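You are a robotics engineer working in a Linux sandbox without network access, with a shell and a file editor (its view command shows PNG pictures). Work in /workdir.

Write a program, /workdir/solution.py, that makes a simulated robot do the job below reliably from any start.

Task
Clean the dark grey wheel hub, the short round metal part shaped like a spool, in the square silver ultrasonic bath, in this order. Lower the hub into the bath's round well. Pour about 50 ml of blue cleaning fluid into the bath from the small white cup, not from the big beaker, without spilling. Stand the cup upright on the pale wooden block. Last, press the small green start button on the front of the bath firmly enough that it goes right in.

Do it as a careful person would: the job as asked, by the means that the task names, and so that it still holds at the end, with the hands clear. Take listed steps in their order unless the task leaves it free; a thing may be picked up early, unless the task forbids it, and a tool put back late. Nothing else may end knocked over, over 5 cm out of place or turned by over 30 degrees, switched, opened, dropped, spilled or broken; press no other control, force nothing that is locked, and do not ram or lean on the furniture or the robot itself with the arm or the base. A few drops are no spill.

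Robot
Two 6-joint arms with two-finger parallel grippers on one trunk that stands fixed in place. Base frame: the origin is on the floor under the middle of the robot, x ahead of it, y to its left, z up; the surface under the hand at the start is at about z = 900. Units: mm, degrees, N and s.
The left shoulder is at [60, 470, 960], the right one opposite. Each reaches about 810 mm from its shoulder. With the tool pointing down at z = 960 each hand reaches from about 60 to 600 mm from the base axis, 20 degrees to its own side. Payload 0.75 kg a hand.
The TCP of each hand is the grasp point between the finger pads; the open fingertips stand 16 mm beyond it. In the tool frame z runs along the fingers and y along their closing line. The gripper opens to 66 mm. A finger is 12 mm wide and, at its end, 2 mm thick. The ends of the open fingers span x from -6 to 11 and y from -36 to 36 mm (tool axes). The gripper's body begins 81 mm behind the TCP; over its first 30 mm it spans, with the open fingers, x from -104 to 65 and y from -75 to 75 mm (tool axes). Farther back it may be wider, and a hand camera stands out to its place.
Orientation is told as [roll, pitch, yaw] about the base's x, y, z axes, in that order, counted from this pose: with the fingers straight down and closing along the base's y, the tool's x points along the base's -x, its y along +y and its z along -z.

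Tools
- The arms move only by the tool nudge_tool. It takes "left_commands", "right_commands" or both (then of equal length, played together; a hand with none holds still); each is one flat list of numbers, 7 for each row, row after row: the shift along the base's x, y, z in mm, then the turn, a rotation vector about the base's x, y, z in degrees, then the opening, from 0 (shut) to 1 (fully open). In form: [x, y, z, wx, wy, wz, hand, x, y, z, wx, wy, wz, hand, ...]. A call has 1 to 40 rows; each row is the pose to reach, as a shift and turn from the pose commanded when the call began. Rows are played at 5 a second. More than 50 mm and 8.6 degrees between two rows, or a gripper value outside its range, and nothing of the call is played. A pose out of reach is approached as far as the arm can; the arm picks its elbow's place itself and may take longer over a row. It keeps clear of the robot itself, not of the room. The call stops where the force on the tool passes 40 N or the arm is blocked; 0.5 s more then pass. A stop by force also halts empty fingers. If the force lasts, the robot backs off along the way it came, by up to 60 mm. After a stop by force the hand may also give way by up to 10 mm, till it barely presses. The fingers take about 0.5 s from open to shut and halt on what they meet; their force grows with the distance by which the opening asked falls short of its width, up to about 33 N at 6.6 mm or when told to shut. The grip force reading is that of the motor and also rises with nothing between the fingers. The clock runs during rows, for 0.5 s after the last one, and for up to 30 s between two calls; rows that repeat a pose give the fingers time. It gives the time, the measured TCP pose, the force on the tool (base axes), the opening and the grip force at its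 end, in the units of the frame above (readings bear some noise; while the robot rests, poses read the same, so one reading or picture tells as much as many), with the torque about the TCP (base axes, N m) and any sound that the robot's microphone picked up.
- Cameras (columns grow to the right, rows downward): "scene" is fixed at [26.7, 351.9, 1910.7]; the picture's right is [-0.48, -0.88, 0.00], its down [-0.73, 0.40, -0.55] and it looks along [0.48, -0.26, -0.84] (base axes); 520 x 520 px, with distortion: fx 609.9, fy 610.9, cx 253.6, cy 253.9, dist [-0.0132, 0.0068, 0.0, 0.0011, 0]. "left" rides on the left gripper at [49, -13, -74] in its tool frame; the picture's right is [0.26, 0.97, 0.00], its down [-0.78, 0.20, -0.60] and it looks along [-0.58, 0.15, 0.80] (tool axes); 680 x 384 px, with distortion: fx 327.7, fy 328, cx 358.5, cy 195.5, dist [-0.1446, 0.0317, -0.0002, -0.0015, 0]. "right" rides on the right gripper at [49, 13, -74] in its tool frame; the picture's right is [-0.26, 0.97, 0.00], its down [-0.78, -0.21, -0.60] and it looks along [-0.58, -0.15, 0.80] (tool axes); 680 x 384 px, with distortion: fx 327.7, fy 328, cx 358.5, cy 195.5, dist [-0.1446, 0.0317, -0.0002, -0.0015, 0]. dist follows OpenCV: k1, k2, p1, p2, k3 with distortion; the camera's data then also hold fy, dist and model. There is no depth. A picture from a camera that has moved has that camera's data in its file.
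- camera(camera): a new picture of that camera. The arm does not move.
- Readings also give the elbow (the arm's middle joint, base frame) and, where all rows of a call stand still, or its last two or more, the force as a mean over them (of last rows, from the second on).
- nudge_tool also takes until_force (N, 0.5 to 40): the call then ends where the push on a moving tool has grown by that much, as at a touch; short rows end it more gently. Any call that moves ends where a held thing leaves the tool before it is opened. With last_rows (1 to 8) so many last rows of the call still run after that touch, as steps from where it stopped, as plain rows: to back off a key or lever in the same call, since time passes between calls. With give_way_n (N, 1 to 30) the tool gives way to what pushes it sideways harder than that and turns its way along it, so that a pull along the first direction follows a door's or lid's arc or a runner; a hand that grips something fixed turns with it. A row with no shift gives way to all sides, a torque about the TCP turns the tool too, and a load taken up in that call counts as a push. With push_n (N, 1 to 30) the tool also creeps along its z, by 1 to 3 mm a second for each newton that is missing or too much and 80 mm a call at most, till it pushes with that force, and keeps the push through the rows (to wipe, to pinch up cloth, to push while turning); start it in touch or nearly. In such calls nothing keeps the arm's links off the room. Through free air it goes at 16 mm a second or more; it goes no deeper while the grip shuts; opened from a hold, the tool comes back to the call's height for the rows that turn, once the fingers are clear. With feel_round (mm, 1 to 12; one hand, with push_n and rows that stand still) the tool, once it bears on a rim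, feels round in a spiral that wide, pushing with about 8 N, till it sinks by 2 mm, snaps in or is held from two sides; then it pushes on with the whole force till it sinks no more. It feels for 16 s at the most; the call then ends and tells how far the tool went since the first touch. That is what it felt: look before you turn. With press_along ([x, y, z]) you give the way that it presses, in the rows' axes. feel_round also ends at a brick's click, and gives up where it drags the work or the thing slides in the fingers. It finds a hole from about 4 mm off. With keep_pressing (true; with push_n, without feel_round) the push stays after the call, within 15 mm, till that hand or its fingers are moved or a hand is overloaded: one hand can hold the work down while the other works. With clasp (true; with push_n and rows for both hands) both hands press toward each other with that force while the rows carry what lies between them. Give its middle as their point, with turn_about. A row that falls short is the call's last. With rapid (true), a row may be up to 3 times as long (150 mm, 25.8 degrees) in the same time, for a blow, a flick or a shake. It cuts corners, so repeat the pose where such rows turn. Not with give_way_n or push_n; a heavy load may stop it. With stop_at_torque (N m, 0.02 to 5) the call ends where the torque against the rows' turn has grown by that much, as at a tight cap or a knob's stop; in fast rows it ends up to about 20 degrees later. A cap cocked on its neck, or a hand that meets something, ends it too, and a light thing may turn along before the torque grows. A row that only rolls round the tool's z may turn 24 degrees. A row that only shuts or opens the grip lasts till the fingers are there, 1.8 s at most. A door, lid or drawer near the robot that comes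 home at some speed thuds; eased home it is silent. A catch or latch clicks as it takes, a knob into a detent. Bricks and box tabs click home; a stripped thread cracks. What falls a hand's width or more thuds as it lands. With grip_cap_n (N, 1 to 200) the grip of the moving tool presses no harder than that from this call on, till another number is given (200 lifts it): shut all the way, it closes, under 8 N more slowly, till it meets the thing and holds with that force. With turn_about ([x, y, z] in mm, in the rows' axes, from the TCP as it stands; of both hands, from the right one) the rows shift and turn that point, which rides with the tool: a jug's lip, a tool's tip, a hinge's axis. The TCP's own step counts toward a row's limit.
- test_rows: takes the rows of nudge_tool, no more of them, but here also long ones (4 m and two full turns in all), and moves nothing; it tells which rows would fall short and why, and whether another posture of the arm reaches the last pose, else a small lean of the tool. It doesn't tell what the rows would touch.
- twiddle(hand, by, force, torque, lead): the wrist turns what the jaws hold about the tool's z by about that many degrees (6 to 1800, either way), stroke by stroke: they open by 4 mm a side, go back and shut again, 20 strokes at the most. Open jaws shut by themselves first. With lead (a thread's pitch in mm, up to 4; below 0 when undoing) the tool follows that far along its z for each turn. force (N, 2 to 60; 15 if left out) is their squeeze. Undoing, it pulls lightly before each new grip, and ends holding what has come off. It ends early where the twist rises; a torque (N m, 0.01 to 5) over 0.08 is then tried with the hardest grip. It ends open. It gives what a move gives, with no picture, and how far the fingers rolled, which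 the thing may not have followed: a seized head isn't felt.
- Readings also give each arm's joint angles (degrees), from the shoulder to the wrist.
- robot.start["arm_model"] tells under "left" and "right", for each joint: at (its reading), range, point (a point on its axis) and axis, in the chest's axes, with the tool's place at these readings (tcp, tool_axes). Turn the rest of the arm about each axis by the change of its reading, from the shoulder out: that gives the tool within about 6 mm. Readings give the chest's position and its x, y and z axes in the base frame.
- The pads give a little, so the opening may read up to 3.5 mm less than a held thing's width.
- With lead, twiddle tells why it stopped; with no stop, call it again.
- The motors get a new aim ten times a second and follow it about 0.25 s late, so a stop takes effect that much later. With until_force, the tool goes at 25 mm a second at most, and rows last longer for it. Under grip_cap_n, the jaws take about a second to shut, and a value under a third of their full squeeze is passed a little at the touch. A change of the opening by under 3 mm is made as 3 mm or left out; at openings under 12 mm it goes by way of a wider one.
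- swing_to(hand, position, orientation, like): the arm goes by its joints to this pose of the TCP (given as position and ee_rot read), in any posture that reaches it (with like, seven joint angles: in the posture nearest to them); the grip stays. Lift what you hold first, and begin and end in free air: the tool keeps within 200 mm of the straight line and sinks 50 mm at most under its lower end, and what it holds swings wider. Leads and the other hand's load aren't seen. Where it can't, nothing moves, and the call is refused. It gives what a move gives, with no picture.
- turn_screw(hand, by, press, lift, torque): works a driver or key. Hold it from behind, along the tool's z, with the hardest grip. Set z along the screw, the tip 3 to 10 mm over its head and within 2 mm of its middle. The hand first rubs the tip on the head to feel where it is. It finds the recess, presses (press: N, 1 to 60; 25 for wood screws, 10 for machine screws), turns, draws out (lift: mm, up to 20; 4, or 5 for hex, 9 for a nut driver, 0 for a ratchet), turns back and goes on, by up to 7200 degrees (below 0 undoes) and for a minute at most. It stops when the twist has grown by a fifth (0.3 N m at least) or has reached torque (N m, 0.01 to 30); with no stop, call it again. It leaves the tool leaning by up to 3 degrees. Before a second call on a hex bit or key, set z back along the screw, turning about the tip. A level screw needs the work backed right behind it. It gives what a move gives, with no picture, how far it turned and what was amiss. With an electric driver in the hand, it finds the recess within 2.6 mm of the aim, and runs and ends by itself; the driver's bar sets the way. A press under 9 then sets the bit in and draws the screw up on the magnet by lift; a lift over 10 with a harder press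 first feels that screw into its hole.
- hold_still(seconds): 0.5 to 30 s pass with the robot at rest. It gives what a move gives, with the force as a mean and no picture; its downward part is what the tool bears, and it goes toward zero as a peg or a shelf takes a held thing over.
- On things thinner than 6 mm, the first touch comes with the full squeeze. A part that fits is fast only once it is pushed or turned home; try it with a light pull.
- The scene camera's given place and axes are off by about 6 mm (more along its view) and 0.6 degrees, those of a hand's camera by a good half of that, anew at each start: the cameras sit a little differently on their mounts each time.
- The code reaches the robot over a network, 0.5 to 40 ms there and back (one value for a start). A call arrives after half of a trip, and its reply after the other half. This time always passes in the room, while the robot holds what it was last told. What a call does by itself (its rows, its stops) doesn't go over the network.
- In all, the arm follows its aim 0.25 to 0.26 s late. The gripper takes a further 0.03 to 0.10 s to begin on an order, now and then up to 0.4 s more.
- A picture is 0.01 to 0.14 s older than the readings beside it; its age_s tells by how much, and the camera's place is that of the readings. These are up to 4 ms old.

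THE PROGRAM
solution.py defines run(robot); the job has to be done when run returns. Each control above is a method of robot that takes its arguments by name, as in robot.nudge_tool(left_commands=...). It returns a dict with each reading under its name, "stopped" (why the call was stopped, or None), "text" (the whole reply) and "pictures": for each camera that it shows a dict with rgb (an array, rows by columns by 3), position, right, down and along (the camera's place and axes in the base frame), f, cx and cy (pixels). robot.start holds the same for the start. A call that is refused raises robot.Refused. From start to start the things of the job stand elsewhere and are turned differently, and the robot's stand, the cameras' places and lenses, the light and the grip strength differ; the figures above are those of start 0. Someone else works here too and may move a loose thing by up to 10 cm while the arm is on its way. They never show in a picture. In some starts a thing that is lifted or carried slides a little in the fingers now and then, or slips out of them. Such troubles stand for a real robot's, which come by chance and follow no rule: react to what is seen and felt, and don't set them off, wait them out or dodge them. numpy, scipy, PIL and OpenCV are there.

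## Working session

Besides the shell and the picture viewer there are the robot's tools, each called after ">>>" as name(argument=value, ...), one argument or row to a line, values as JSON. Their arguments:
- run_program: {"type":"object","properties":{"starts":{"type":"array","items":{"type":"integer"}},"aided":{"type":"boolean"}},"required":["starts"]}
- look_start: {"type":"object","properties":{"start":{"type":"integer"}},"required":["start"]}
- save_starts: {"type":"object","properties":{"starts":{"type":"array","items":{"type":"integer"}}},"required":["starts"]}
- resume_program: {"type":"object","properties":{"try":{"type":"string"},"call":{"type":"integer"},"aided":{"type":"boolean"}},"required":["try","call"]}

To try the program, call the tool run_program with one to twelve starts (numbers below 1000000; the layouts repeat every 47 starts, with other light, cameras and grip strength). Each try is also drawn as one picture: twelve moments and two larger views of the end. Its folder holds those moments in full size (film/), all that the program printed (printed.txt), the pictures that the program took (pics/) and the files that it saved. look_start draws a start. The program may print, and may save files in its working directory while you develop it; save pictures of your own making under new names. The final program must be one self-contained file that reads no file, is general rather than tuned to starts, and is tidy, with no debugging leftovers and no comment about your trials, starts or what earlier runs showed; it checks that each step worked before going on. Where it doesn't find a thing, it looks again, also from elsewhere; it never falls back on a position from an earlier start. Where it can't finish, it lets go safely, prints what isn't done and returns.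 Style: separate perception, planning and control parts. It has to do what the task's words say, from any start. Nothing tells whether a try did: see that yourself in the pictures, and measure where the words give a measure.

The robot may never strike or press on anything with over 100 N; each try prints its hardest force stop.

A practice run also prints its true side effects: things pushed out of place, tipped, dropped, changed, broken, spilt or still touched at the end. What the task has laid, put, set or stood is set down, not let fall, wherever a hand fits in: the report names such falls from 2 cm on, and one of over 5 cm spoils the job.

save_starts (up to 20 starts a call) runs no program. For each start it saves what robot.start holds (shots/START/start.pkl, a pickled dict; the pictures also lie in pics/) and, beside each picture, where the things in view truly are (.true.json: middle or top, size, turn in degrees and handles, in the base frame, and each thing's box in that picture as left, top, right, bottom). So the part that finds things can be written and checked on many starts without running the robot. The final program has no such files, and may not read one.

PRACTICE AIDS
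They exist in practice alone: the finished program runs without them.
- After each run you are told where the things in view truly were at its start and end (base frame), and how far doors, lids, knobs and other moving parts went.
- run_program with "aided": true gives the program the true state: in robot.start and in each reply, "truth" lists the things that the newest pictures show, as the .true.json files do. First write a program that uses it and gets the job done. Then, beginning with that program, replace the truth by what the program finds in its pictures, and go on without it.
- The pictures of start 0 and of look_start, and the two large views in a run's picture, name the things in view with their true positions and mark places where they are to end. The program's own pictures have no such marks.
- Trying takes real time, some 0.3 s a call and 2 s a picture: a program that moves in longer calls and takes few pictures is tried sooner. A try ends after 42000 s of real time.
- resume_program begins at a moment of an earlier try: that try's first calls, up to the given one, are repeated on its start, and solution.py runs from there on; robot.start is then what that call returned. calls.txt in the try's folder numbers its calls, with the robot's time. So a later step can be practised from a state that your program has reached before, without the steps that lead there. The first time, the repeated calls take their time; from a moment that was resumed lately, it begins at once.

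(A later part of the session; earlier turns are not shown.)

```bash
cd /workdir && cat src/c_plan.py
```

```text
# ----------------------------------------------------------------------------
# Planning: the arm's kinematics
# ----------------------------------------------------------------------------

JOINTS = [0, 1, 3, 4, 5, 6]  # the six of the seven told joints that move
LEAST_BEND = 7.0


def aim(heading, tilt, rolled=False):
    """Tool axes that point outward by tilt from straight down; rolled puts the camera on top."""
    return about_z(heading) @ about_y(-tilt) @ TOOL_DOWN @ about_z(180.0 * rolled)


def resampled(path, marks, wanted):
    return np.stack([np.interp(wanted, marks, angles) for angles in np.transpose(path)], 1)


class Kinematics:
    """A waist, two links in a vertical plane and a three-axis wrist that stays bent one way."""

    def __init__(self, start, side):
        model = start["arm_model"][side]
        shoulder, elbow, wrist = (np.array(model["point"][k], float) for k in (1, 3, 5))
        self.shoulder = np.array(start["chest position"], float) + shoulder
        self.upper, self.fore = length(elbow - shoulder), length(wrist - elbow)
        self.hand = length(np.array(model["tcp"]) - wrist)
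        sense = float(np.sign(model["axis"][0][2]))
        self.senses = np.array([sense, 1, 1, sense, 1, sense])
        outward = (elbow - shoulder) @ about_z(sense * model["at"][0])[:, 0]
        self.crank = math.degrees(math.atan2(outward, elbow[2] - shoulder[2])) - model["at"][1]
        self.limits = np.array(model["range"], float)[JOINTS]
        self.limits[2, 0], self.limits[4, 0] = self.crank, 0.0

    def read(self, angles):
        return np.array(angles, float)[JOINTS] * self.senses

    def elbow(self, q):
        return self.shoulder + (about_z(q[0]) @ about_y(q[1] + self.crank))[:, 2] * self.upper

    def forward(self, q):
        forearm = about_z(q[0]) @ about_y(q[1] + q[2])
        axes = forearm @ about_z(q[3]) @ about_y(q[4]) @ about_z(q[5])
        return Pose(self.elbow(q) + forearm[:, 2] * self.fore + axes[:, 2] * self.hand, axes)

    def inverse(self, pose):
        """The joint angles for a tool pose; a pose too far off gives the stretched arm."""
        wrist = pose.at - pose.axes[:, 2] * self.hand - self.shoulder
        cosine = (wrist @ wrist - self.upper ** 2 - self.fore ** 2) / (2 * self.upper * self.fore)
        bend = max(math.acos(np.clip(cosine, -1, 1)), math.radians(LEAST_BEND))
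        rise = (math.atan2(length(wrist[:2]), wrist[2])
                - math.atan2(self.fore * math.sin(bend), self.upper + self.fore * math.cos(bend)))
        return self.pointing([bearing_of(wrist), math.degrees(rise) - self.crank, math.degrees(bend) + self.crank], pose.axes)

    def pointing(self, q, axes):
        """The joint angles that keep waist, shoulder and elbow of q and give the tool these axes."""
        rest = (about_z(q[0]) @ about_y(q[1] + q[2])).T @ axes
        return np.r_[q[:3], bearing_of(rest[:, 2]), math.degrees(math.acos(np.clip(rest[2, 2], -1, 1))),
                     bearing_of([-rest[2, 0], rest[2, 1]])]

    def bend(self, pose):
        return self.inverse(pose)[2] - self.crank

    def spare(self, pose):
        """By how many degrees the joints stay off their ends, the stretched arm and the straight wrist."""
        q = self.inverse(pose)
        return float(min((q - self.limits[:, 0] - [6, 4, 11, 7, 14, 7]).min(), (self.limits[:, 1] - 7 - q).min()))

    def heading(self, point):
        return bearing_of(point - self.shoulder)

    def distance(self, point):
        return length((point - self.shoulder)[:2])

    def outward(self, point):
        return about_z(self.heading(point))[:, 0]

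    def swung(self, pose, angle):
        return standing(*self.shoulder, angle) @ pose.shifted(-self.shoulder)

    def way(self, q, end):
        """Joint angles along an even way round the shoulder, from q to a tool pose."""
        start, last = self.forward(q), self.inverse(end)
        shares = np.linspace(0, 1, 3 + int(np.abs(last - q).max() / 2))[1:]
        swing, roll = self.heading(end.at) - self.heading(start.at), last[5] - q[5]
        end = self.swung(Pose(end.at, end.axes @ about_z(-roll)), -swing)
        six = np.r_[end.at - start.at, turn_vector(end.axes @ start.axes.T)]
        way = np.array([self.inverse(self.swung(start.nudged(share * six, np.zeros(3)), share * swing)) for share in shares])
        way[:, 5] = q[5] + (way[:, 5] - q[5] + 180) % 360 - 180 + shares * roll
        return list(way)

    def arches(self, path, slack):
        """Legs that keep above a path, by at most slack mm, with shoulder and elbow raising and then lowering together."""
        path = resampled(path, np.linspace(0, 1, len(path)), np.linspace(0, 1, 13))
        lowest, shares = path[:, 1:3].min(0), np.linspace(0, 1, 7)[:, None]
        rising = np.minimum(np.minimum.accumulate(path[:7, 1:3]), path[0, 1:3] + shares * (lowest - path[0, 1:3]))
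        falling = np.minimum(np.minimum.accumulate(path[:5:-1, 1:3]), path[-1, 1:3] + shares * (lowest - path[-1, 1:3]))
        arch = np.vstack([rising, falling[-2::-1]])
        if (np.radians(path[:, 1:3] - arch) @ [self.upper + self.fore, self.fore]).max() > slack:
            return self.arches(path[:7], slack) + self.arches(path[6:], slack)
        arch = np.array([self.pointing(np.r_[q[0], angles], self.forward(q).axes) for q, angles in zip(path, arch)])
        arch[:, 5] = path[:, 5] + (arch[:, 5] - path[:, 5] + 180) % 360 - 180
        return [arch[:7], arch[6:]]

    def legs(self, path, slack, least_bend):
        """Splits a path so that near full reach shoulder and elbow never turn against each other.

        If they do, their friction reads as a force large enough to stop the arm.
        """
        steps, legs, end = np.diff(path, axis=0), [path[:1]], 0
        for stretched, run in itertools.groupby(np.minimum(path[1:, 2], path[:-1, 2]) < least_bend + self.crank):
            start, end = end, end + len(list(run))
            opposed = start + np.flatnonzero(stretched * steps[start:end, 1] * steps[start:end, 2] < 0)
            parts = [path[start:end + 1]]
            if len(opposed):
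                parts = self.arches(path[opposed[0]:opposed[-1] + 2], slack)
                parts[0] = np.vstack([path[start:opposed[0]], parts[0]])
                parts[-1] = np.vstack([parts[-1], path[opposed[-1] + 2:end + 1]])
            legs[-1:] = [np.vstack([legs[-1], parts[0][1:]]), *parts[1:]]
        return legs

    def leaned(self, pose, pivot, most):
        """The pose, pitched up about a point by the least angle that brings it in reach; None if none does."""
        axis = np.cross(self.outward(pivot), UP)
        for angle in np.arange(0.0, most + 0.1, 1.0):
            tipped = pose.nudged(np.r_[0, 0, 0, axis * angle], pose.local(pivot))
            if self.spare(tipped) > 0:
                return tipped
        return None


class Calibration:
    """How far the joints truly stand from their readings, learnt from what is seen to be level."""
    DOUBT = np.array([0.2, 0.7, 1.0, 2.0, 2.5, 2.5])

    def __init__(self, kinematics):
        self.kinematics, self.offsets, self.covariance = kinematics, np.zeros(6), np.diag(self.DOUBT ** 2)
        self.last = np.zeros(6)

    def learn(self, q, seen, height, noise):
        """A Kalman step for a level thing at a known height; seen is its pose in the tool's frame."""
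        def faults(offsets):
            pose = self.kinematics.forward(q + offsets) @ seen
            return np.r_[np.degrees(pose.axes[:2, 2]), pose.at[2] - height]

        self.covariance += np.diag(self.DOUBT ** 2) * 0.2 * min(np.abs(q - self.last).sum() / 150, 1.0)
        slopes = np.stack([(faults(self.offsets + 0.1 * step) - faults(self.offsets)) / 0.1 for step in np.eye(6)], 1)
        fault, expected = faults(self.offsets), slopes @ self.covariance @ slopes.T + np.diag(noise) ** 2
        surprise = fault @ np.linalg.solve(expected, fault)
        gain = self.covariance @ slopes.T @ np.linalg.inv(expected) * min(1.0, 12.0 / max(surprise, 1e-6))
        self.offsets = self.offsets - gain @ fault
        self.covariance -= gain @ slopes @ self.covariance
        self.last = q


# ----------------------------------------------------------------------------
# Planning: clearance
# ----------------------------------------------------------------------------

def lattice(xs, ys, zs):
    return np.array([(x, y, z) for x in xs for y in ys for z in zs], float)


HAND_BODY = np.vstack([
    lattice((-32, 26), np.linspace(-75, 75, 7), (-78, -120)),  # the fingers' rail
    lattice((-26, 26), (-35, 0, 35), (-150, -185, -220)),  # the wrist
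    lattice((50,), (-22, 0, 22), (-62, -82)), lattice((66,), (-22, 0, 22), (-71,)),  # the camera
    [(x, y, z) for x, z in ((-107, -113), (-98, -87), (-80, -78), (-72, -130)) for y in (-22, 22)]])  # the bracket
HUB_BODY = np.vstack([ring(HUB_RADIUS, z, 0, 16)[:, :3] for z in (0.0, 42.0)])
CUP_BODY = np.vstack([ring(CUP_FOOT_RADIUS, 0.0, 0, 16)[:, :3], ring(CUP_RIM_RADIUS, CUP_HEIGHT, 0, 16)[:, :3]])


def hand_points(tool, opening):
    blade = np.vstack([FINGER_BLADE, (FINGER_BLADE[[0, 1]] + FINGER_BLADE[[6, 5]]) / 2, FINGER_ROOT])
    return tool.place(np.vstack([HAND_BODY, finger_points(blade, 1, opening), finger_points(blade, -1, opening)]))


def arm_points(kinematics, tool, opening):
    wrist, elbow = tool.at - tool.axes[:, 2] * kinematics.hand, kinematics.elbow(kinematics.inverse(tool))
    forearm = wrist + np.linspace(0, 0.7, 5)[:, None] * (elbow - wrist) - 35 * UP
    sideways = 30 * np.cross(kinematics.outward(wrist), UP)
    return np.vstack([hand_points(tool, opening), forearm + sideways, forearm - sideways])


def gaps(shape, pose, points):
    """How far each point is from a standing thing; below zero inside it."""
    local = pose.upright().local(points)
    radius, above = np.linalg.norm(local[:, :2], axis=1), local[:, 2] - shape.height
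    if shape in (BLOCK, BATH):
        beyond = np.abs(local[:, :2]) - (BLOCK_HALF if shape is BLOCK else (-PANEL_X, BATH_HALF))
        beside = np.linalg.norm(np.maximum(beyond, 0), axis=1) + np.minimum(beyond.max(1), 0)
        if shape is BATH:
            beside = np.maximum(beside, WELL_RADIUS - 3 - radius)
    else:
        beside = radius - (BEAKER_RIM_RADIUS if shape is BEAKER else CUP_RIM_RADIUS)
    return np.hypot(np.maximum(beside, 0), np.maximum(above, 0)) + np.minimum(np.maximum(beside, above), 0)


def clearance(points, things, skip=()):
    return min([gaps(shape, pose, points).min() for shape, pose in things.items() if shape not in skip] + [100.0])


def merit(kinematics, poses, opening, things, skip=()):
    """How good a row of tool poses is: by its clearance, then by its joints' room; None if out of reach."""
    spare = min(kinematics.spare(pose) for pose in poses)
    if spare <= 0:
        return None
    room = clearance(np.vstack([arm_points(kinematics, pose, opening) for pose in poses]), things, skip)
    bend = min(kinematics.bend(pose) for pose in poses)
    return min(room, 15.0) + 0.2 * min(room, 40.0) + 0.3 * min(spare, 12.0) + 0.1 * min(bend, 50.0)


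def best_of(options):
    """The plan with the highest merit among (merit, plan) pairs; None if there is none."""
    options = [option for option in options if option[0] is not None]
    return max(options, key=lambda option: option[0])[1] if options else None


# ----------------------------------------------------------------------------
# Planning: hand poses for the steps
# ----------------------------------------------------------------------------

HUB_OPENING, CUP_GRIP_TILT, PRESS_TILT = 40.0, 45.0, 56.0
TRAVEL_Z, HUB_TRAVEL_Z, CROSSING_REACH, HUB_OFF_MIDDLE = 1105.0, 1135.0, 620.0, 37.0
ROLLED_SWINGS = (20, 12, 28, 36, 45, 55)  # heading against the arm's plane; without it the last joint is at its end


def hub_grip(heading, tilt):
    """The tool in the hub's frame: the fingertips' low corners beside the bearing, on the shoulder."""
    axes = aim(heading, tilt)
    return Pose(UP * HUB_SHOULDER_Z - axes @ [FINGER_TIP_X[1], 0, FINGER_TIP_Z], axes)


def cup_grip(heading):
    """The tool in the cup's frame: the fingers round its narrow foot, the camera over its mouth."""
    axes = aim(heading, CUP_GRIP_TILT, rolled=True)
    return Pose(about_z(heading) @ [2.0, 0, 13.0] - axes @ [FINGER_TIP_X[0], 0, FINGER_TIP_Z], axes)


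def on(thing, grip):
    """A grip that is given along the base's axes, set on a thing as it was seen."""
    return Pose(thing.at, turn_between(UP, thing.axes[:, 2])) @ grip


def backed(pose, back, up=0.0):
    return pose.shifted(-back * pose.axes[:, 2] + up * UP)


def withdrawn(kinematics, tool):
    """Back and up from what the open fingers stand round; the hand pitches down so that the elbow keeps its bend."""
    ahead, wrist = unit(tool.axes[:, 2] * [1, 1, 0]), -kinematics.hand * UP
    reach = tool.place(wrist) - kinematics.shoulder
    back = np.clip(80 * reach[2] / max(reach @ ahead, 150.0), 0, 50) + 5
    return tool.nudged(np.r_[80 * UP - back * ahead, 15 * np.cross(UP, ahead)], wrist)


def route(kinematics, start, end, height):
    """Tool poses from one place to another that pass at this height, and short of the bench's back."""
    if length((end.at - start.at)[:2]) < 30 and abs(kinematics.inverse(end)[5] - kinematics.inverse(start)[5]) < 45:
        return [end]
    crossing = abs(kinematics.heading(end.at) - kinematics.heading(start.at)) > 12

    def raised(pose, least_bend):
        pose = pose.shifted(UP * max(height - pose.at[2], 0.0))
        for _ in range(30):
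            if kinematics.bend(pose) < least_bend or crossing and kinematics.distance(pose.at) > CROSSING_REACH:
                pose = pose.shifted(-8 * kinematics.outward(pose.at))
        return pose

    bends = [min(kinematics.bend(pose), 50.0) - 1 for pose in (start, end)]
    return [raised(start, bends[0]), raised(end, bends[1]), end]


def plan_view(kinematics, mount, things, point, distance, tilts, side=0):
    """A clear pose from which the hand's camera sees a point over the fingertips; rolled if a side is given."""
    options = []
    for rank, tilt in enumerate(tilts):
        for farther in (0, 40, -40, 80, -80):
            for swing in (20, 30, 45) if side else (0,):
                axes = aim(kinematics.heading(point) + side * swing, tilt, rolled=side != 0)
                pose = Pose(point - axes @ mount.place(np.array([0, -0.15, 1]) * (distance + farther)), axes)
                if clearance(hand_points(pose, FULL_OPENING), things) > 30 and pose.at[2] > BENCH_Z + 60:
                    value = merit(kinematics, [pose], FULL_OPENING, things)
                    options.append((value and value - rank - 0.05 * abs(farther) - 0.02 * swing, pose))
    return best_of(options)


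def plan_hub_grip(kinematics, things, tilt):
    hub, options = things[HUB].upright(), []
    for swing in range(-45, 46, 15):
        heading = kinematics.heading(hub.at) + swing
        grip = on(hub, hub_grip(heading, tilt))
        value = merit(kinematics, [grip, backed(grip, 50, 10)], FULL_OPENING, things, [HUB])
        options.append((value and value - 0.05 * abs(swing), heading))
    return best_of(options)


def plan_cup_grip(kinematics, things, sides=(1, -1)):
    """The heading of the grip and to which side of the arm's plane it swings."""
    cup, options = things[CUP].upright(), []
    for side in sides:
        for rank, swing in enumerate(ROLLED_SWINGS):
            heading = kinematics.heading(cup.at) + side * swing
            grip = on(cup, cup_grip(heading))
            value = merit(kinematics, [grip, backed(grip, 60), backed(grip, 0, 75)], FULL_OPENING, things, [CUP])
            options.append((value and value - 0.3 * rank - (side != sides[0]), (heading, side)))
    return best_of(options)


def turned_to(tool, heading):
    """A tool pose in a round thing's frame, turned about that thing's axis to this heading."""
    return standing(0, 0, 0, heading - bearing_of(tool.axes[:, 2])) @ tool


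def plan_well(kinematics, bath, grip, side):
    """The merit and the tool poses of the best way down into the well, to its side away from the pour."""
    bath, options = bath.upright(), []
    for aside in (85, 70, 55, 40, 25):
        for swing in (0, -12, 12):
            spot = bath.at - HUB_OFF_MIDDLE * about_z(kinematics.heading(bath.at) + side * aside)[:, 0]
            tool = turned_to(grip, kinematics.heading(spot) + swing)
            feet = [spot + (WELL_FLOOR_Z + height) * UP for height in (0, 20, 45, 70, 95)]
            way = [kinematics.leaned(tool.shifted(foot), foot + 25 * UP, 28 if k else 10) for k, foot in enumerate(feet)]
            if all(way):
                lean = (way[0] @ grip.inverse()).lean
                way[0] = way[0].shifted(UP * HUB_RADIUS * math.sin(math.radians(lean)))
                room = min(gaps(BATH, bath, hand_points(pose, HUB_OPENING)).min() for pose in way)
                value = min(room, 18.0) - 0.7 * lean - 0.03 * abs(swing) + 0.15 * aside
                options.append((value, (value, way[::-1])))
    return best_of(options) or (None, None)


def plan_hub_tilt(kinematics, bath, side):
    """How far the hand has to tilt on the hub so that it reaches into the well."""
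    return best_of([(plan_well(kinematics, bath, hub_grip(0, tilt), side)[0], tilt) for tilt in (25, 30, 35, 40)])


@dataclass(frozen=True, eq=False)
class Pour:
    """Tips the held cup, sideways and forward, by rolling the last joint alone."""
    level: Pose  # the tool before it rolls
    grip: Pose
    side: int

    def rolled(self, roll):
        return Pose(self.level.at, self.level.axes @ about_z(-self.side * roll))

    def tool(self, tilt):
        rolls = np.arange(10.0, 171.0, 10.0)
        return self.rolled(np.interp(tilt, [(self.rolled(roll) @ self.grip.inverse()).lean for roll in rolls], rolls))

    def shifted(self, shift):
        return replace(self, level=self.level.shifted(shift))


def stream(cup):
    """Where the fluid may fall from a tilted cup: off its foot, off its lip and thrown past the lip."""
    way = unit(cup.axes[:, 2] * [1, 1, 0])
    down = unit(cup.axes[:, 2] * cup.axes[2, 2] - UP)
    lip = cup.place(UP * CUP_HEIGHT) + CUP_RIM_RADIUS * down
    return np.array([cup.at + CUP_FOOT_RADIUS * down, lip, lip + 25 * way])[:, :2]


def plan_pour(kinematics, things, grip, side, tilts):
    """The lowest pour over these tilts whose stream stays well inside the rim and misses the hub."""
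    bath, hub, options = things[BATH].upright(), things[HUB].upright(), []
    for swing, pitch in lattice((0, -10, -20), (40, 45, 50, 55, 60), (0,))[:, :2]:
        heading = kinematics.heading(bath.at) + side * swing
        middle = Pour(Pose(bath.at + (BATH_HEIGHT + 24) * UP, aim(heading, pitch, rolled=True)), grip, side)
        tools = [middle.tool(tilt) for tilt in tilts]
        cups = [tool @ grip.inverse() for tool in tools]
        if cups[-1].lean < tilts[-1] - 1:
            continue
        hand = np.vstack([hand_points(tool, 2 * CUP_FOOT_RADIUS) for tool in tools])
        body, falls = np.vstack([cup.place(CUP_BODY) for cup in cups]), np.array([stream(cup) for cup in cups[1:]])
        for shift in lattice(range(-48, 49, 8), range(-56, 57, 8), (0,)) @ about_z(heading).T:
            inside = WELL_RADIUS - np.linalg.norm(falls + (shift - bath.at)[:2], axis=2).max()
            if inside < 15:
                continue
            off_hub = np.linalg.norm(falls[:, 1:] + (shift - hub.at)[:2], axis=2).min() - HUB_RADIUS
            for rise in range(0, 60, 4):
                moved = shift + rise * UP
                if min(gaps(BATH, bath, hand + moved).min() - 4, gaps(BATH, bath, body + moved).min(),
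                       (body + moved)[:, 2].min() - hub.at[2] - HUB_TOP_Z) > 11:
                    break
            spare = min(kinematics.spare(tool.shifted(moved)) for tool in tools)
            if spare > 0:
                value = min(inside, 35) + 0.7 * min(off_hub, 25) - 0.3 * rise - 0.2 * pitch + 0.2 * min(spare, 15)
                options.append((value, middle.shifted(moved)))
    return best_of(options)


def before_pour(kinematics, pour):
    """The tool with the cup upright over the well."""
    at = pour.level.at - 30 * kinematics.outward(pour.level.at)
    at[2] = max(at[2] + 12, TRAVEL_Z - 10)
    pose = Pose(at, turned_to(pour.grip, kinematics.heading(at) + ROLLED_SWINGS[0] * pour.side).axes)
    return kinematics.leaned(pose, at, 20) or pose


def stand_poses(kinematics, grip, spot, heading):
    """The tool with the held cup over a spot and with the cup on it; None if that is out of reach."""
    tool = turned_to(grip, heading)
    down = kinematics.leaned(tool.shifted(spot), spot, 7)
    over = kinematics.leaned(tool.shifted(spot + 40 * UP), spot + 40 * UP, 18)
    if not (down and over):
        return None
    return over, down.shifted(UP * CUP_FOOT_RADIUS * math.sin(math.radians((down @ grip.inverse()).lean)))


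def plan_stand(kinematics, things, grip, side):
    """The spot on the block and the hand's heading for standing the cup there; None if none is in reach."""
    options = []
    for cost, spot in block_spots(things[BLOCK]):
        for rank, swing in enumerate(ROLLED_SWINGS):
            heading = kinematics.heading(spot) + side * swing
            poses = stand_poses(kinematics, grip, spot, heading)
            if poses:
                value = merit(kinematics, [*poses, withdrawn(kinematics, poses[1])], FULL_OPENING, things, [CUP])
                lean = (poses[1] @ grip.inverse()).lean
                options.append((value and value - cost - 1.5 * lean - 0.3 * rank, (spot, heading)))
    return best_of(options)


def block_spots(block):
    """Places on the block that bear the cup's whole foot, the middle at the least cost."""
    return [(0.15 * abs(x) + 0.5 * abs(y), block.upright(BLOCK.pivot).place([x, y, BLOCK_HEIGHT]))
            for x in (0, -16, 16, -32, 32) for y in (0, -8, 8)]


def press_pose(bath, heading, depth=0.0):
    """The tool with the shut fingertips' foremost corner on the middle of the button, or so much deeper."""
    axes = aim(heading, PRESS_TILT)
    return Pose(bath.place(BUTTON + [depth, 0, 0]) - axes @ [FINGER_TIP_X[0], 0, FINGER_TIP_Z], axes)


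def before_button(bath, heading):
    return press_pose(bath, heading, -45.0).shifted(28 * UP)


def plan_press(kinematics, things):
    """The heading in which the hand best presses the button."""
    bath, options = things[BATH].upright(), []
    for swing in range(-30, 31, 5):
        heading = bearing_of(bath.axes[:, 0]) + swing
        way = [press_pose(bath, heading)] + [before_button(bath, heading).shifted(up * UP) for up in (0, 30, 60)]
        value = merit(kinematics, way, FULL_OPENING, things, [BATH])
        options.append((value and value - 0.15 * abs(swing), heading))
    return best_of(options)


def plan_watch(kinematics, mount, point):
    """A pose for the idle hand, out of the working arm's way, from which its camera sees a point and the bench before it."""
    eye = kinematics.shoulder + [230.0, 40.0, 270.0]
    along = about_z(bearing_of(point - eye)) @ about_y(125.0) @ UP
    right = unit(np.cross(UP, along))
    return Pose(eye, np.c_[right, np.cross(along, right), along]) @ mount.inverse()
```

```bash
cd /workdir && cat src/d_control.py
```

```text
# ----------------------------------------------------------------------------
# Control: the arm
# ----------------------------------------------------------------------------

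ROW_SHIFT, ROW_JOINT_TURNS = 18.0, np.array([4.0, 3.0, 4.0, 6.0, 4.0, 9.0])  # for each row, at a pace of 1
MOST_ROW_TURN, ROWS_A_CALL = 23.0, 40
JOINT_FRICTION = np.array([0.12, 0.7, 0.5, 0.25, 0.22, 0.22])  # degrees by which a joint trails its command
MOST_SAG = np.array([1.0, 5.0, 4.0, 2.5, 3.0, 2.5])
TRAVEL_SLACK = 100.0


class Setback(Exception):
    """A step has gone wrong; a new attempt may mend that."""


def friction_share(bend):
    """How large friction reads as a force at this bend of the elbow, against its peak at 20 degrees."""
    ratio = math.sin(math.radians(bend / 2)) / math.sin(math.radians(10.0))
    return 2 * ratio / (1 + ratio ** 2)


def eased(count, depth):
    """Shares of a way for so many rows, slower at both ends."""
    shares = np.linspace(0, 1, 1 + count)
    return shares - depth * np.sin(2 * np.pi * shares) / (2 * np.pi)


class Motion:
    """Rows of joint commands to be played in one go; each leads the wanted angles by the joints' friction and sag."""

    def __init__(self, arm):
        self.arm, self.kinematics = arm, arm.kinematics
        self.q, self.lead, self.opening = arm.q, arm.command - arm.q, arm.opening
        self.senses, self.rows = np.zeros(6), []

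    @property
    def offsets(self):
        return self.arm.calibration.offsets

    @property
    def tool(self):
        return self.kinematics.forward(self.q + self.offsets)

    def path(self, poses):
        path = [self.q + self.offsets]
        for pose in poses:
            path += self.kinematics.way(path[-1], pose)
        return np.array(path) - self.offsets

    def hold(self, rows):
        self.rows += [np.r_[self.q + self.lead, self.opening]] * rows
        return self

    def fingers(self, opening, rows=0):
        self.opening = opening
        return self.hold(rows)

    def relax(self):
        """Takes back the lead, so that the joints press on nothing."""
        self.lead, self.senses = self.arm.sag, np.zeros(6)
        return self.hold(1)

    def step(self, before, q, least):
        arm, moving = self.arm, np.abs(q - before) > least
        self.q, self.senses = q, np.where(moving, np.sign(q - before), self.senses)
        self.lead = np.where(moving, arm.sag + self.senses * arm.friction, self.lead)
        if moving[1] != moving[2] and q[2] - self.kinematics.crank < arm.wary_bend:
            busy, idle = (1, 2) if moving[1] else (2, 1)
            self.lead[idle], self.senses[idle] = arm.sag[idle] + 0.3 * self.senses[busy] * arm.friction[idle], 0.0
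        self.hold(1)

    def along(self, path, pace=1.0, slack=15.0):
        ease = 0.4 if pace < 2 else 0.6
        for leg in self.kinematics.legs(path, slack, self.arm.wary_bend):
            poses = [self.kinematics.forward(q) for q in leg]
            marks = np.cumsum([0.0] + [max(length(b.at - a.at) / ROW_SHIFT, 1e-6, *np.abs(step) / ROW_JOINT_TURNS)
                                       for a, b, step in zip(poses, poses[1:], np.diff(leg, axis=0))])
            rolls = sum(length(turn_vector(b.axes @ a.axes.T)) for a, b in zip(poses, poses[1:]))
            for count in itertools.count(1 + int(max(marks[-1] / pace, rolls / MOST_ROW_TURN))):
                angles = resampled(leg, marks, marks[-1] * eased(count, ease))
                poses = [self.kinematics.forward(q) for q in angles]
                if all(length(turn_vector(b.axes @ a.axes.T)) < MOST_ROW_TURN for a, b in zip(poses, poses[1:])):
                    break
            for before, q in zip(angles, angles[1:]):
                self.step(before, q, 0.05 / len(angles))
        return self

    def through(self, *poses, pace=1.0, slack=15.0):
        return self.along(self.path(poses), pace, slack)

    def roll(self, pose, rate):
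        """Turns the last joint alone to where this pose has it, at so many degrees a second."""
        change = np.eye(6)[5] * (self.kinematics.inverse(pose) - self.offsets - self.q)
        angles = self.q + eased(1 + int(5 * length(change) / rate), 0.5)[:, None] * change
        for before, q in zip(angles, angles[1:]):
            self.step(before, q, 1e-6)
        return self


class Arm:
    """Brings one arm's joints to wanted readings, and learns their friction and sag as it goes."""

    def __init__(self, robot, side):
        self.robot, self.side = robot, side
        self.kinematics = Kinematics(robot.start, side)
        self.calibration = Calibration(self.kinematics)
        self.take(robot.start)
        self.command, self.opening, self.home = self.q, FULL_OPENING, self.tool
        self.sag, self.friction, self.senses = np.zeros(6), JOINT_FRICTION.copy(), np.zeros(6)
        self.false_forces, self.sounds = [], []

    def take(self, reply):
        self.reply, self.width = reply, reply[self.side + "_width"]
        self.q = self.kinematics.read(reply[self.side + "_joint angles"])

    @property
    def tool(self):
        return self.kinematics.forward(self.q + self.calibration.offsets)

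    @property
    def wary_bend(self):
        """The elbow's bend below which the joints' friction may read as a force that stops the arm."""
        peak = np.percentile(self.false_forces, 85) if len(self.false_forces) > 3 else 45.0
        return max((bend for bend in range(20, 70) if peak * friction_share(bend) > 35.0), default=0)

    def within_limits(self, commands):
        return np.clip(commands, self.kinematics.limits[:, 0] + 6, self.kinematics.limits[:, 1] - 6)

    def swing(self, command):
        """Goes to a joint command in a way that makes the commanded pose known exactly."""
        self.command = self.within_limits(command)
        pose, like = self.kinematics.forward(self.command), np.zeros(7)
        like[JOINTS] = self.command * self.kinematics.senses
        angles = Rotation.from_matrix(pose.axes @ TOOL_DOWN).as_euler("xyz", degrees=True)
        try:
            self.take(self.robot.swing_to(hand=self.side, position=pose.at.tolist(), orientation=angles.tolist(),
                                          like=like.tolist()))
        except self.robot.Refused as refusal:
            self.command = self.q
            raise Setback("the arm cannot swing there: %s" % refusal)
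        dev_move(self, [self.command])  # DEV

    def play(self, rows, **options):
        """Plays rows of joint commands and openings; tells whether all of them ran."""
        commands = self.within_limits(rows[:, :6])
        poses = [self.kinematics.forward(q) for q in [self.command, *commands]]
        if any(length(b.at - a.at) > 49 or length(turn_vector(b.axes @ a.axes.T)) > 8.4 for a, b in zip(poses, poses[1:])):
            options["rapid"] = True
        flat = np.ravel([np.r_[pose.at - poses[0].at, turn_vector(pose.axes @ poses[0].axes.T), opening / FULL_OPENING]
                         for pose, opening in zip(poses[1:], rows[:, 6])])
        try:
            self.take(self.robot.nudge_tool(**{self.side + "_commands": flat.tolist()}, **options))
        except self.robot.Refused as refusal:
            raise Setback("a move was refused: %s" % refusal)
        self.command, self.opening = commands[-1], rows[-1, 6]
        self.sounds.append(str(self.reply.get("heard")))
        dev_move(self, commands)  # DEV
        return not self.reply["stopped"] and not any("out of reach" in key for key in self.reply)

    def perform(self, motion, free=True, **options):
        """Plays a motion and tells whether it ran to its end; a slip or a real obstacle is a setback."""
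        start, rows = self.q, np.array(motion.hold(1).rows)
        for part in np.array_split(rows, -(-len(rows) // ROWS_A_CALL)):
            if not self.play(part, **options):
                reason = self.reply["stopped"] or "a pose is out of reach"
                self.swing(self.q + self.sag)
                if "left the tool" in reason or self.reply["stopped"] or self.q[2] - self.kinematics.crank > 65:
                    raise Setback(reason)
                self.false_forces = [max(self.false_forces + [40.0]) + 4] * 20
                return False
        if free:
            self.learn(motion.senses, short=np.abs(self.q - start).max() < 6)
        return True

    def learn(self, senses, short):
        """What a joint trails by in free air is its sag plus its friction; a short move back tells the two apart."""
        lead = self.command - self.q
        surplus = senses * (lead - self.sag) - self.friction
        friction = self.friction + 0.35 * surplus * (short & (senses * self.senses < 0))
        self.friction = np.clip(friction, 0.4 * JOINT_FRICTION, 2.0 * JOINT_FRICTION)
        self.sag = np.clip(np.where(senses != 0, lead - senses * self.friction, self.sag), -MOST_SAG, MOST_SAG)
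        self.senses = np.where(senses != 0, senses, self.senses)
        bend = self.q[2] - self.kinematics.crank
        if senses[1] * senses[2] < 0 and bend < 100:
            self.false_forces.append(length(self.reply[self.side + "_force"]) / friction_share(bend))

    def follow(self, path, pace=1.0, slack=15.0, free=True):
        """Leads the joints along a path, and takes it up again after a stop."""
        for _ in range(4):
            if self.perform(Motion(self).along(path, pace, slack), free):
                return
            path = np.vstack([self.q, path[min(np.abs(path - self.q).sum(1).argmin() + 1, len(path) - 1):]])
        raise Setback("the arm is blocked")

    def move(self, *poses, within=None, pace=1.0, slack=15.0, free=True):
        """Moves the tool through poses and, if asked, homes in till it is within some mm of the last."""
        path = Motion(self).path(poses)
        self.follow(path, pace, slack, free)
        goal = self.kinematics.forward(path[-1] + self.calibration.offsets)
        dev_err(self, goal, 0)  # DEV
        for _ in range(6 if within else 0):
            tool = self.tool
            if max(length(goal.at - tool.at), 1.5 * length(turn_vector(goal.axes @ tool.axes.T))) < within:
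                break
            self.follow(np.array([self.q, path[-1]]))
            dev_err(self, goal, _ + 1)  # DEV

    def travel(self, pose, height, within=None, pace=1.3):
        """Moves the tool to a pose by way of a safe height."""
        self.move(*route(self.kinematics, self.tool, pose, height), within=within, pace=pace, slack=TRAVEL_SLACK)

    def lower(self, pose, depths, pace=0.6):
        """Lowers the tool to a pose and past it by these depths in turn, till something bears it; tells whether it does."""
        for depth in depths:
            goal = pose.shifted(-depth * UP)
            self.move(goal, pace=pace, slack=25.0, free=False)
            if self.tool.at[2] - goal.at[2] > 3.0:
                return True
        return False

    def grip(self, force):
        """Shuts the fingers on a thing; a light grip takes longer."""
        self.perform(Motion(self).fingers(0.0, 3 if force > 30 else 7), grip_cap_n=force)
```

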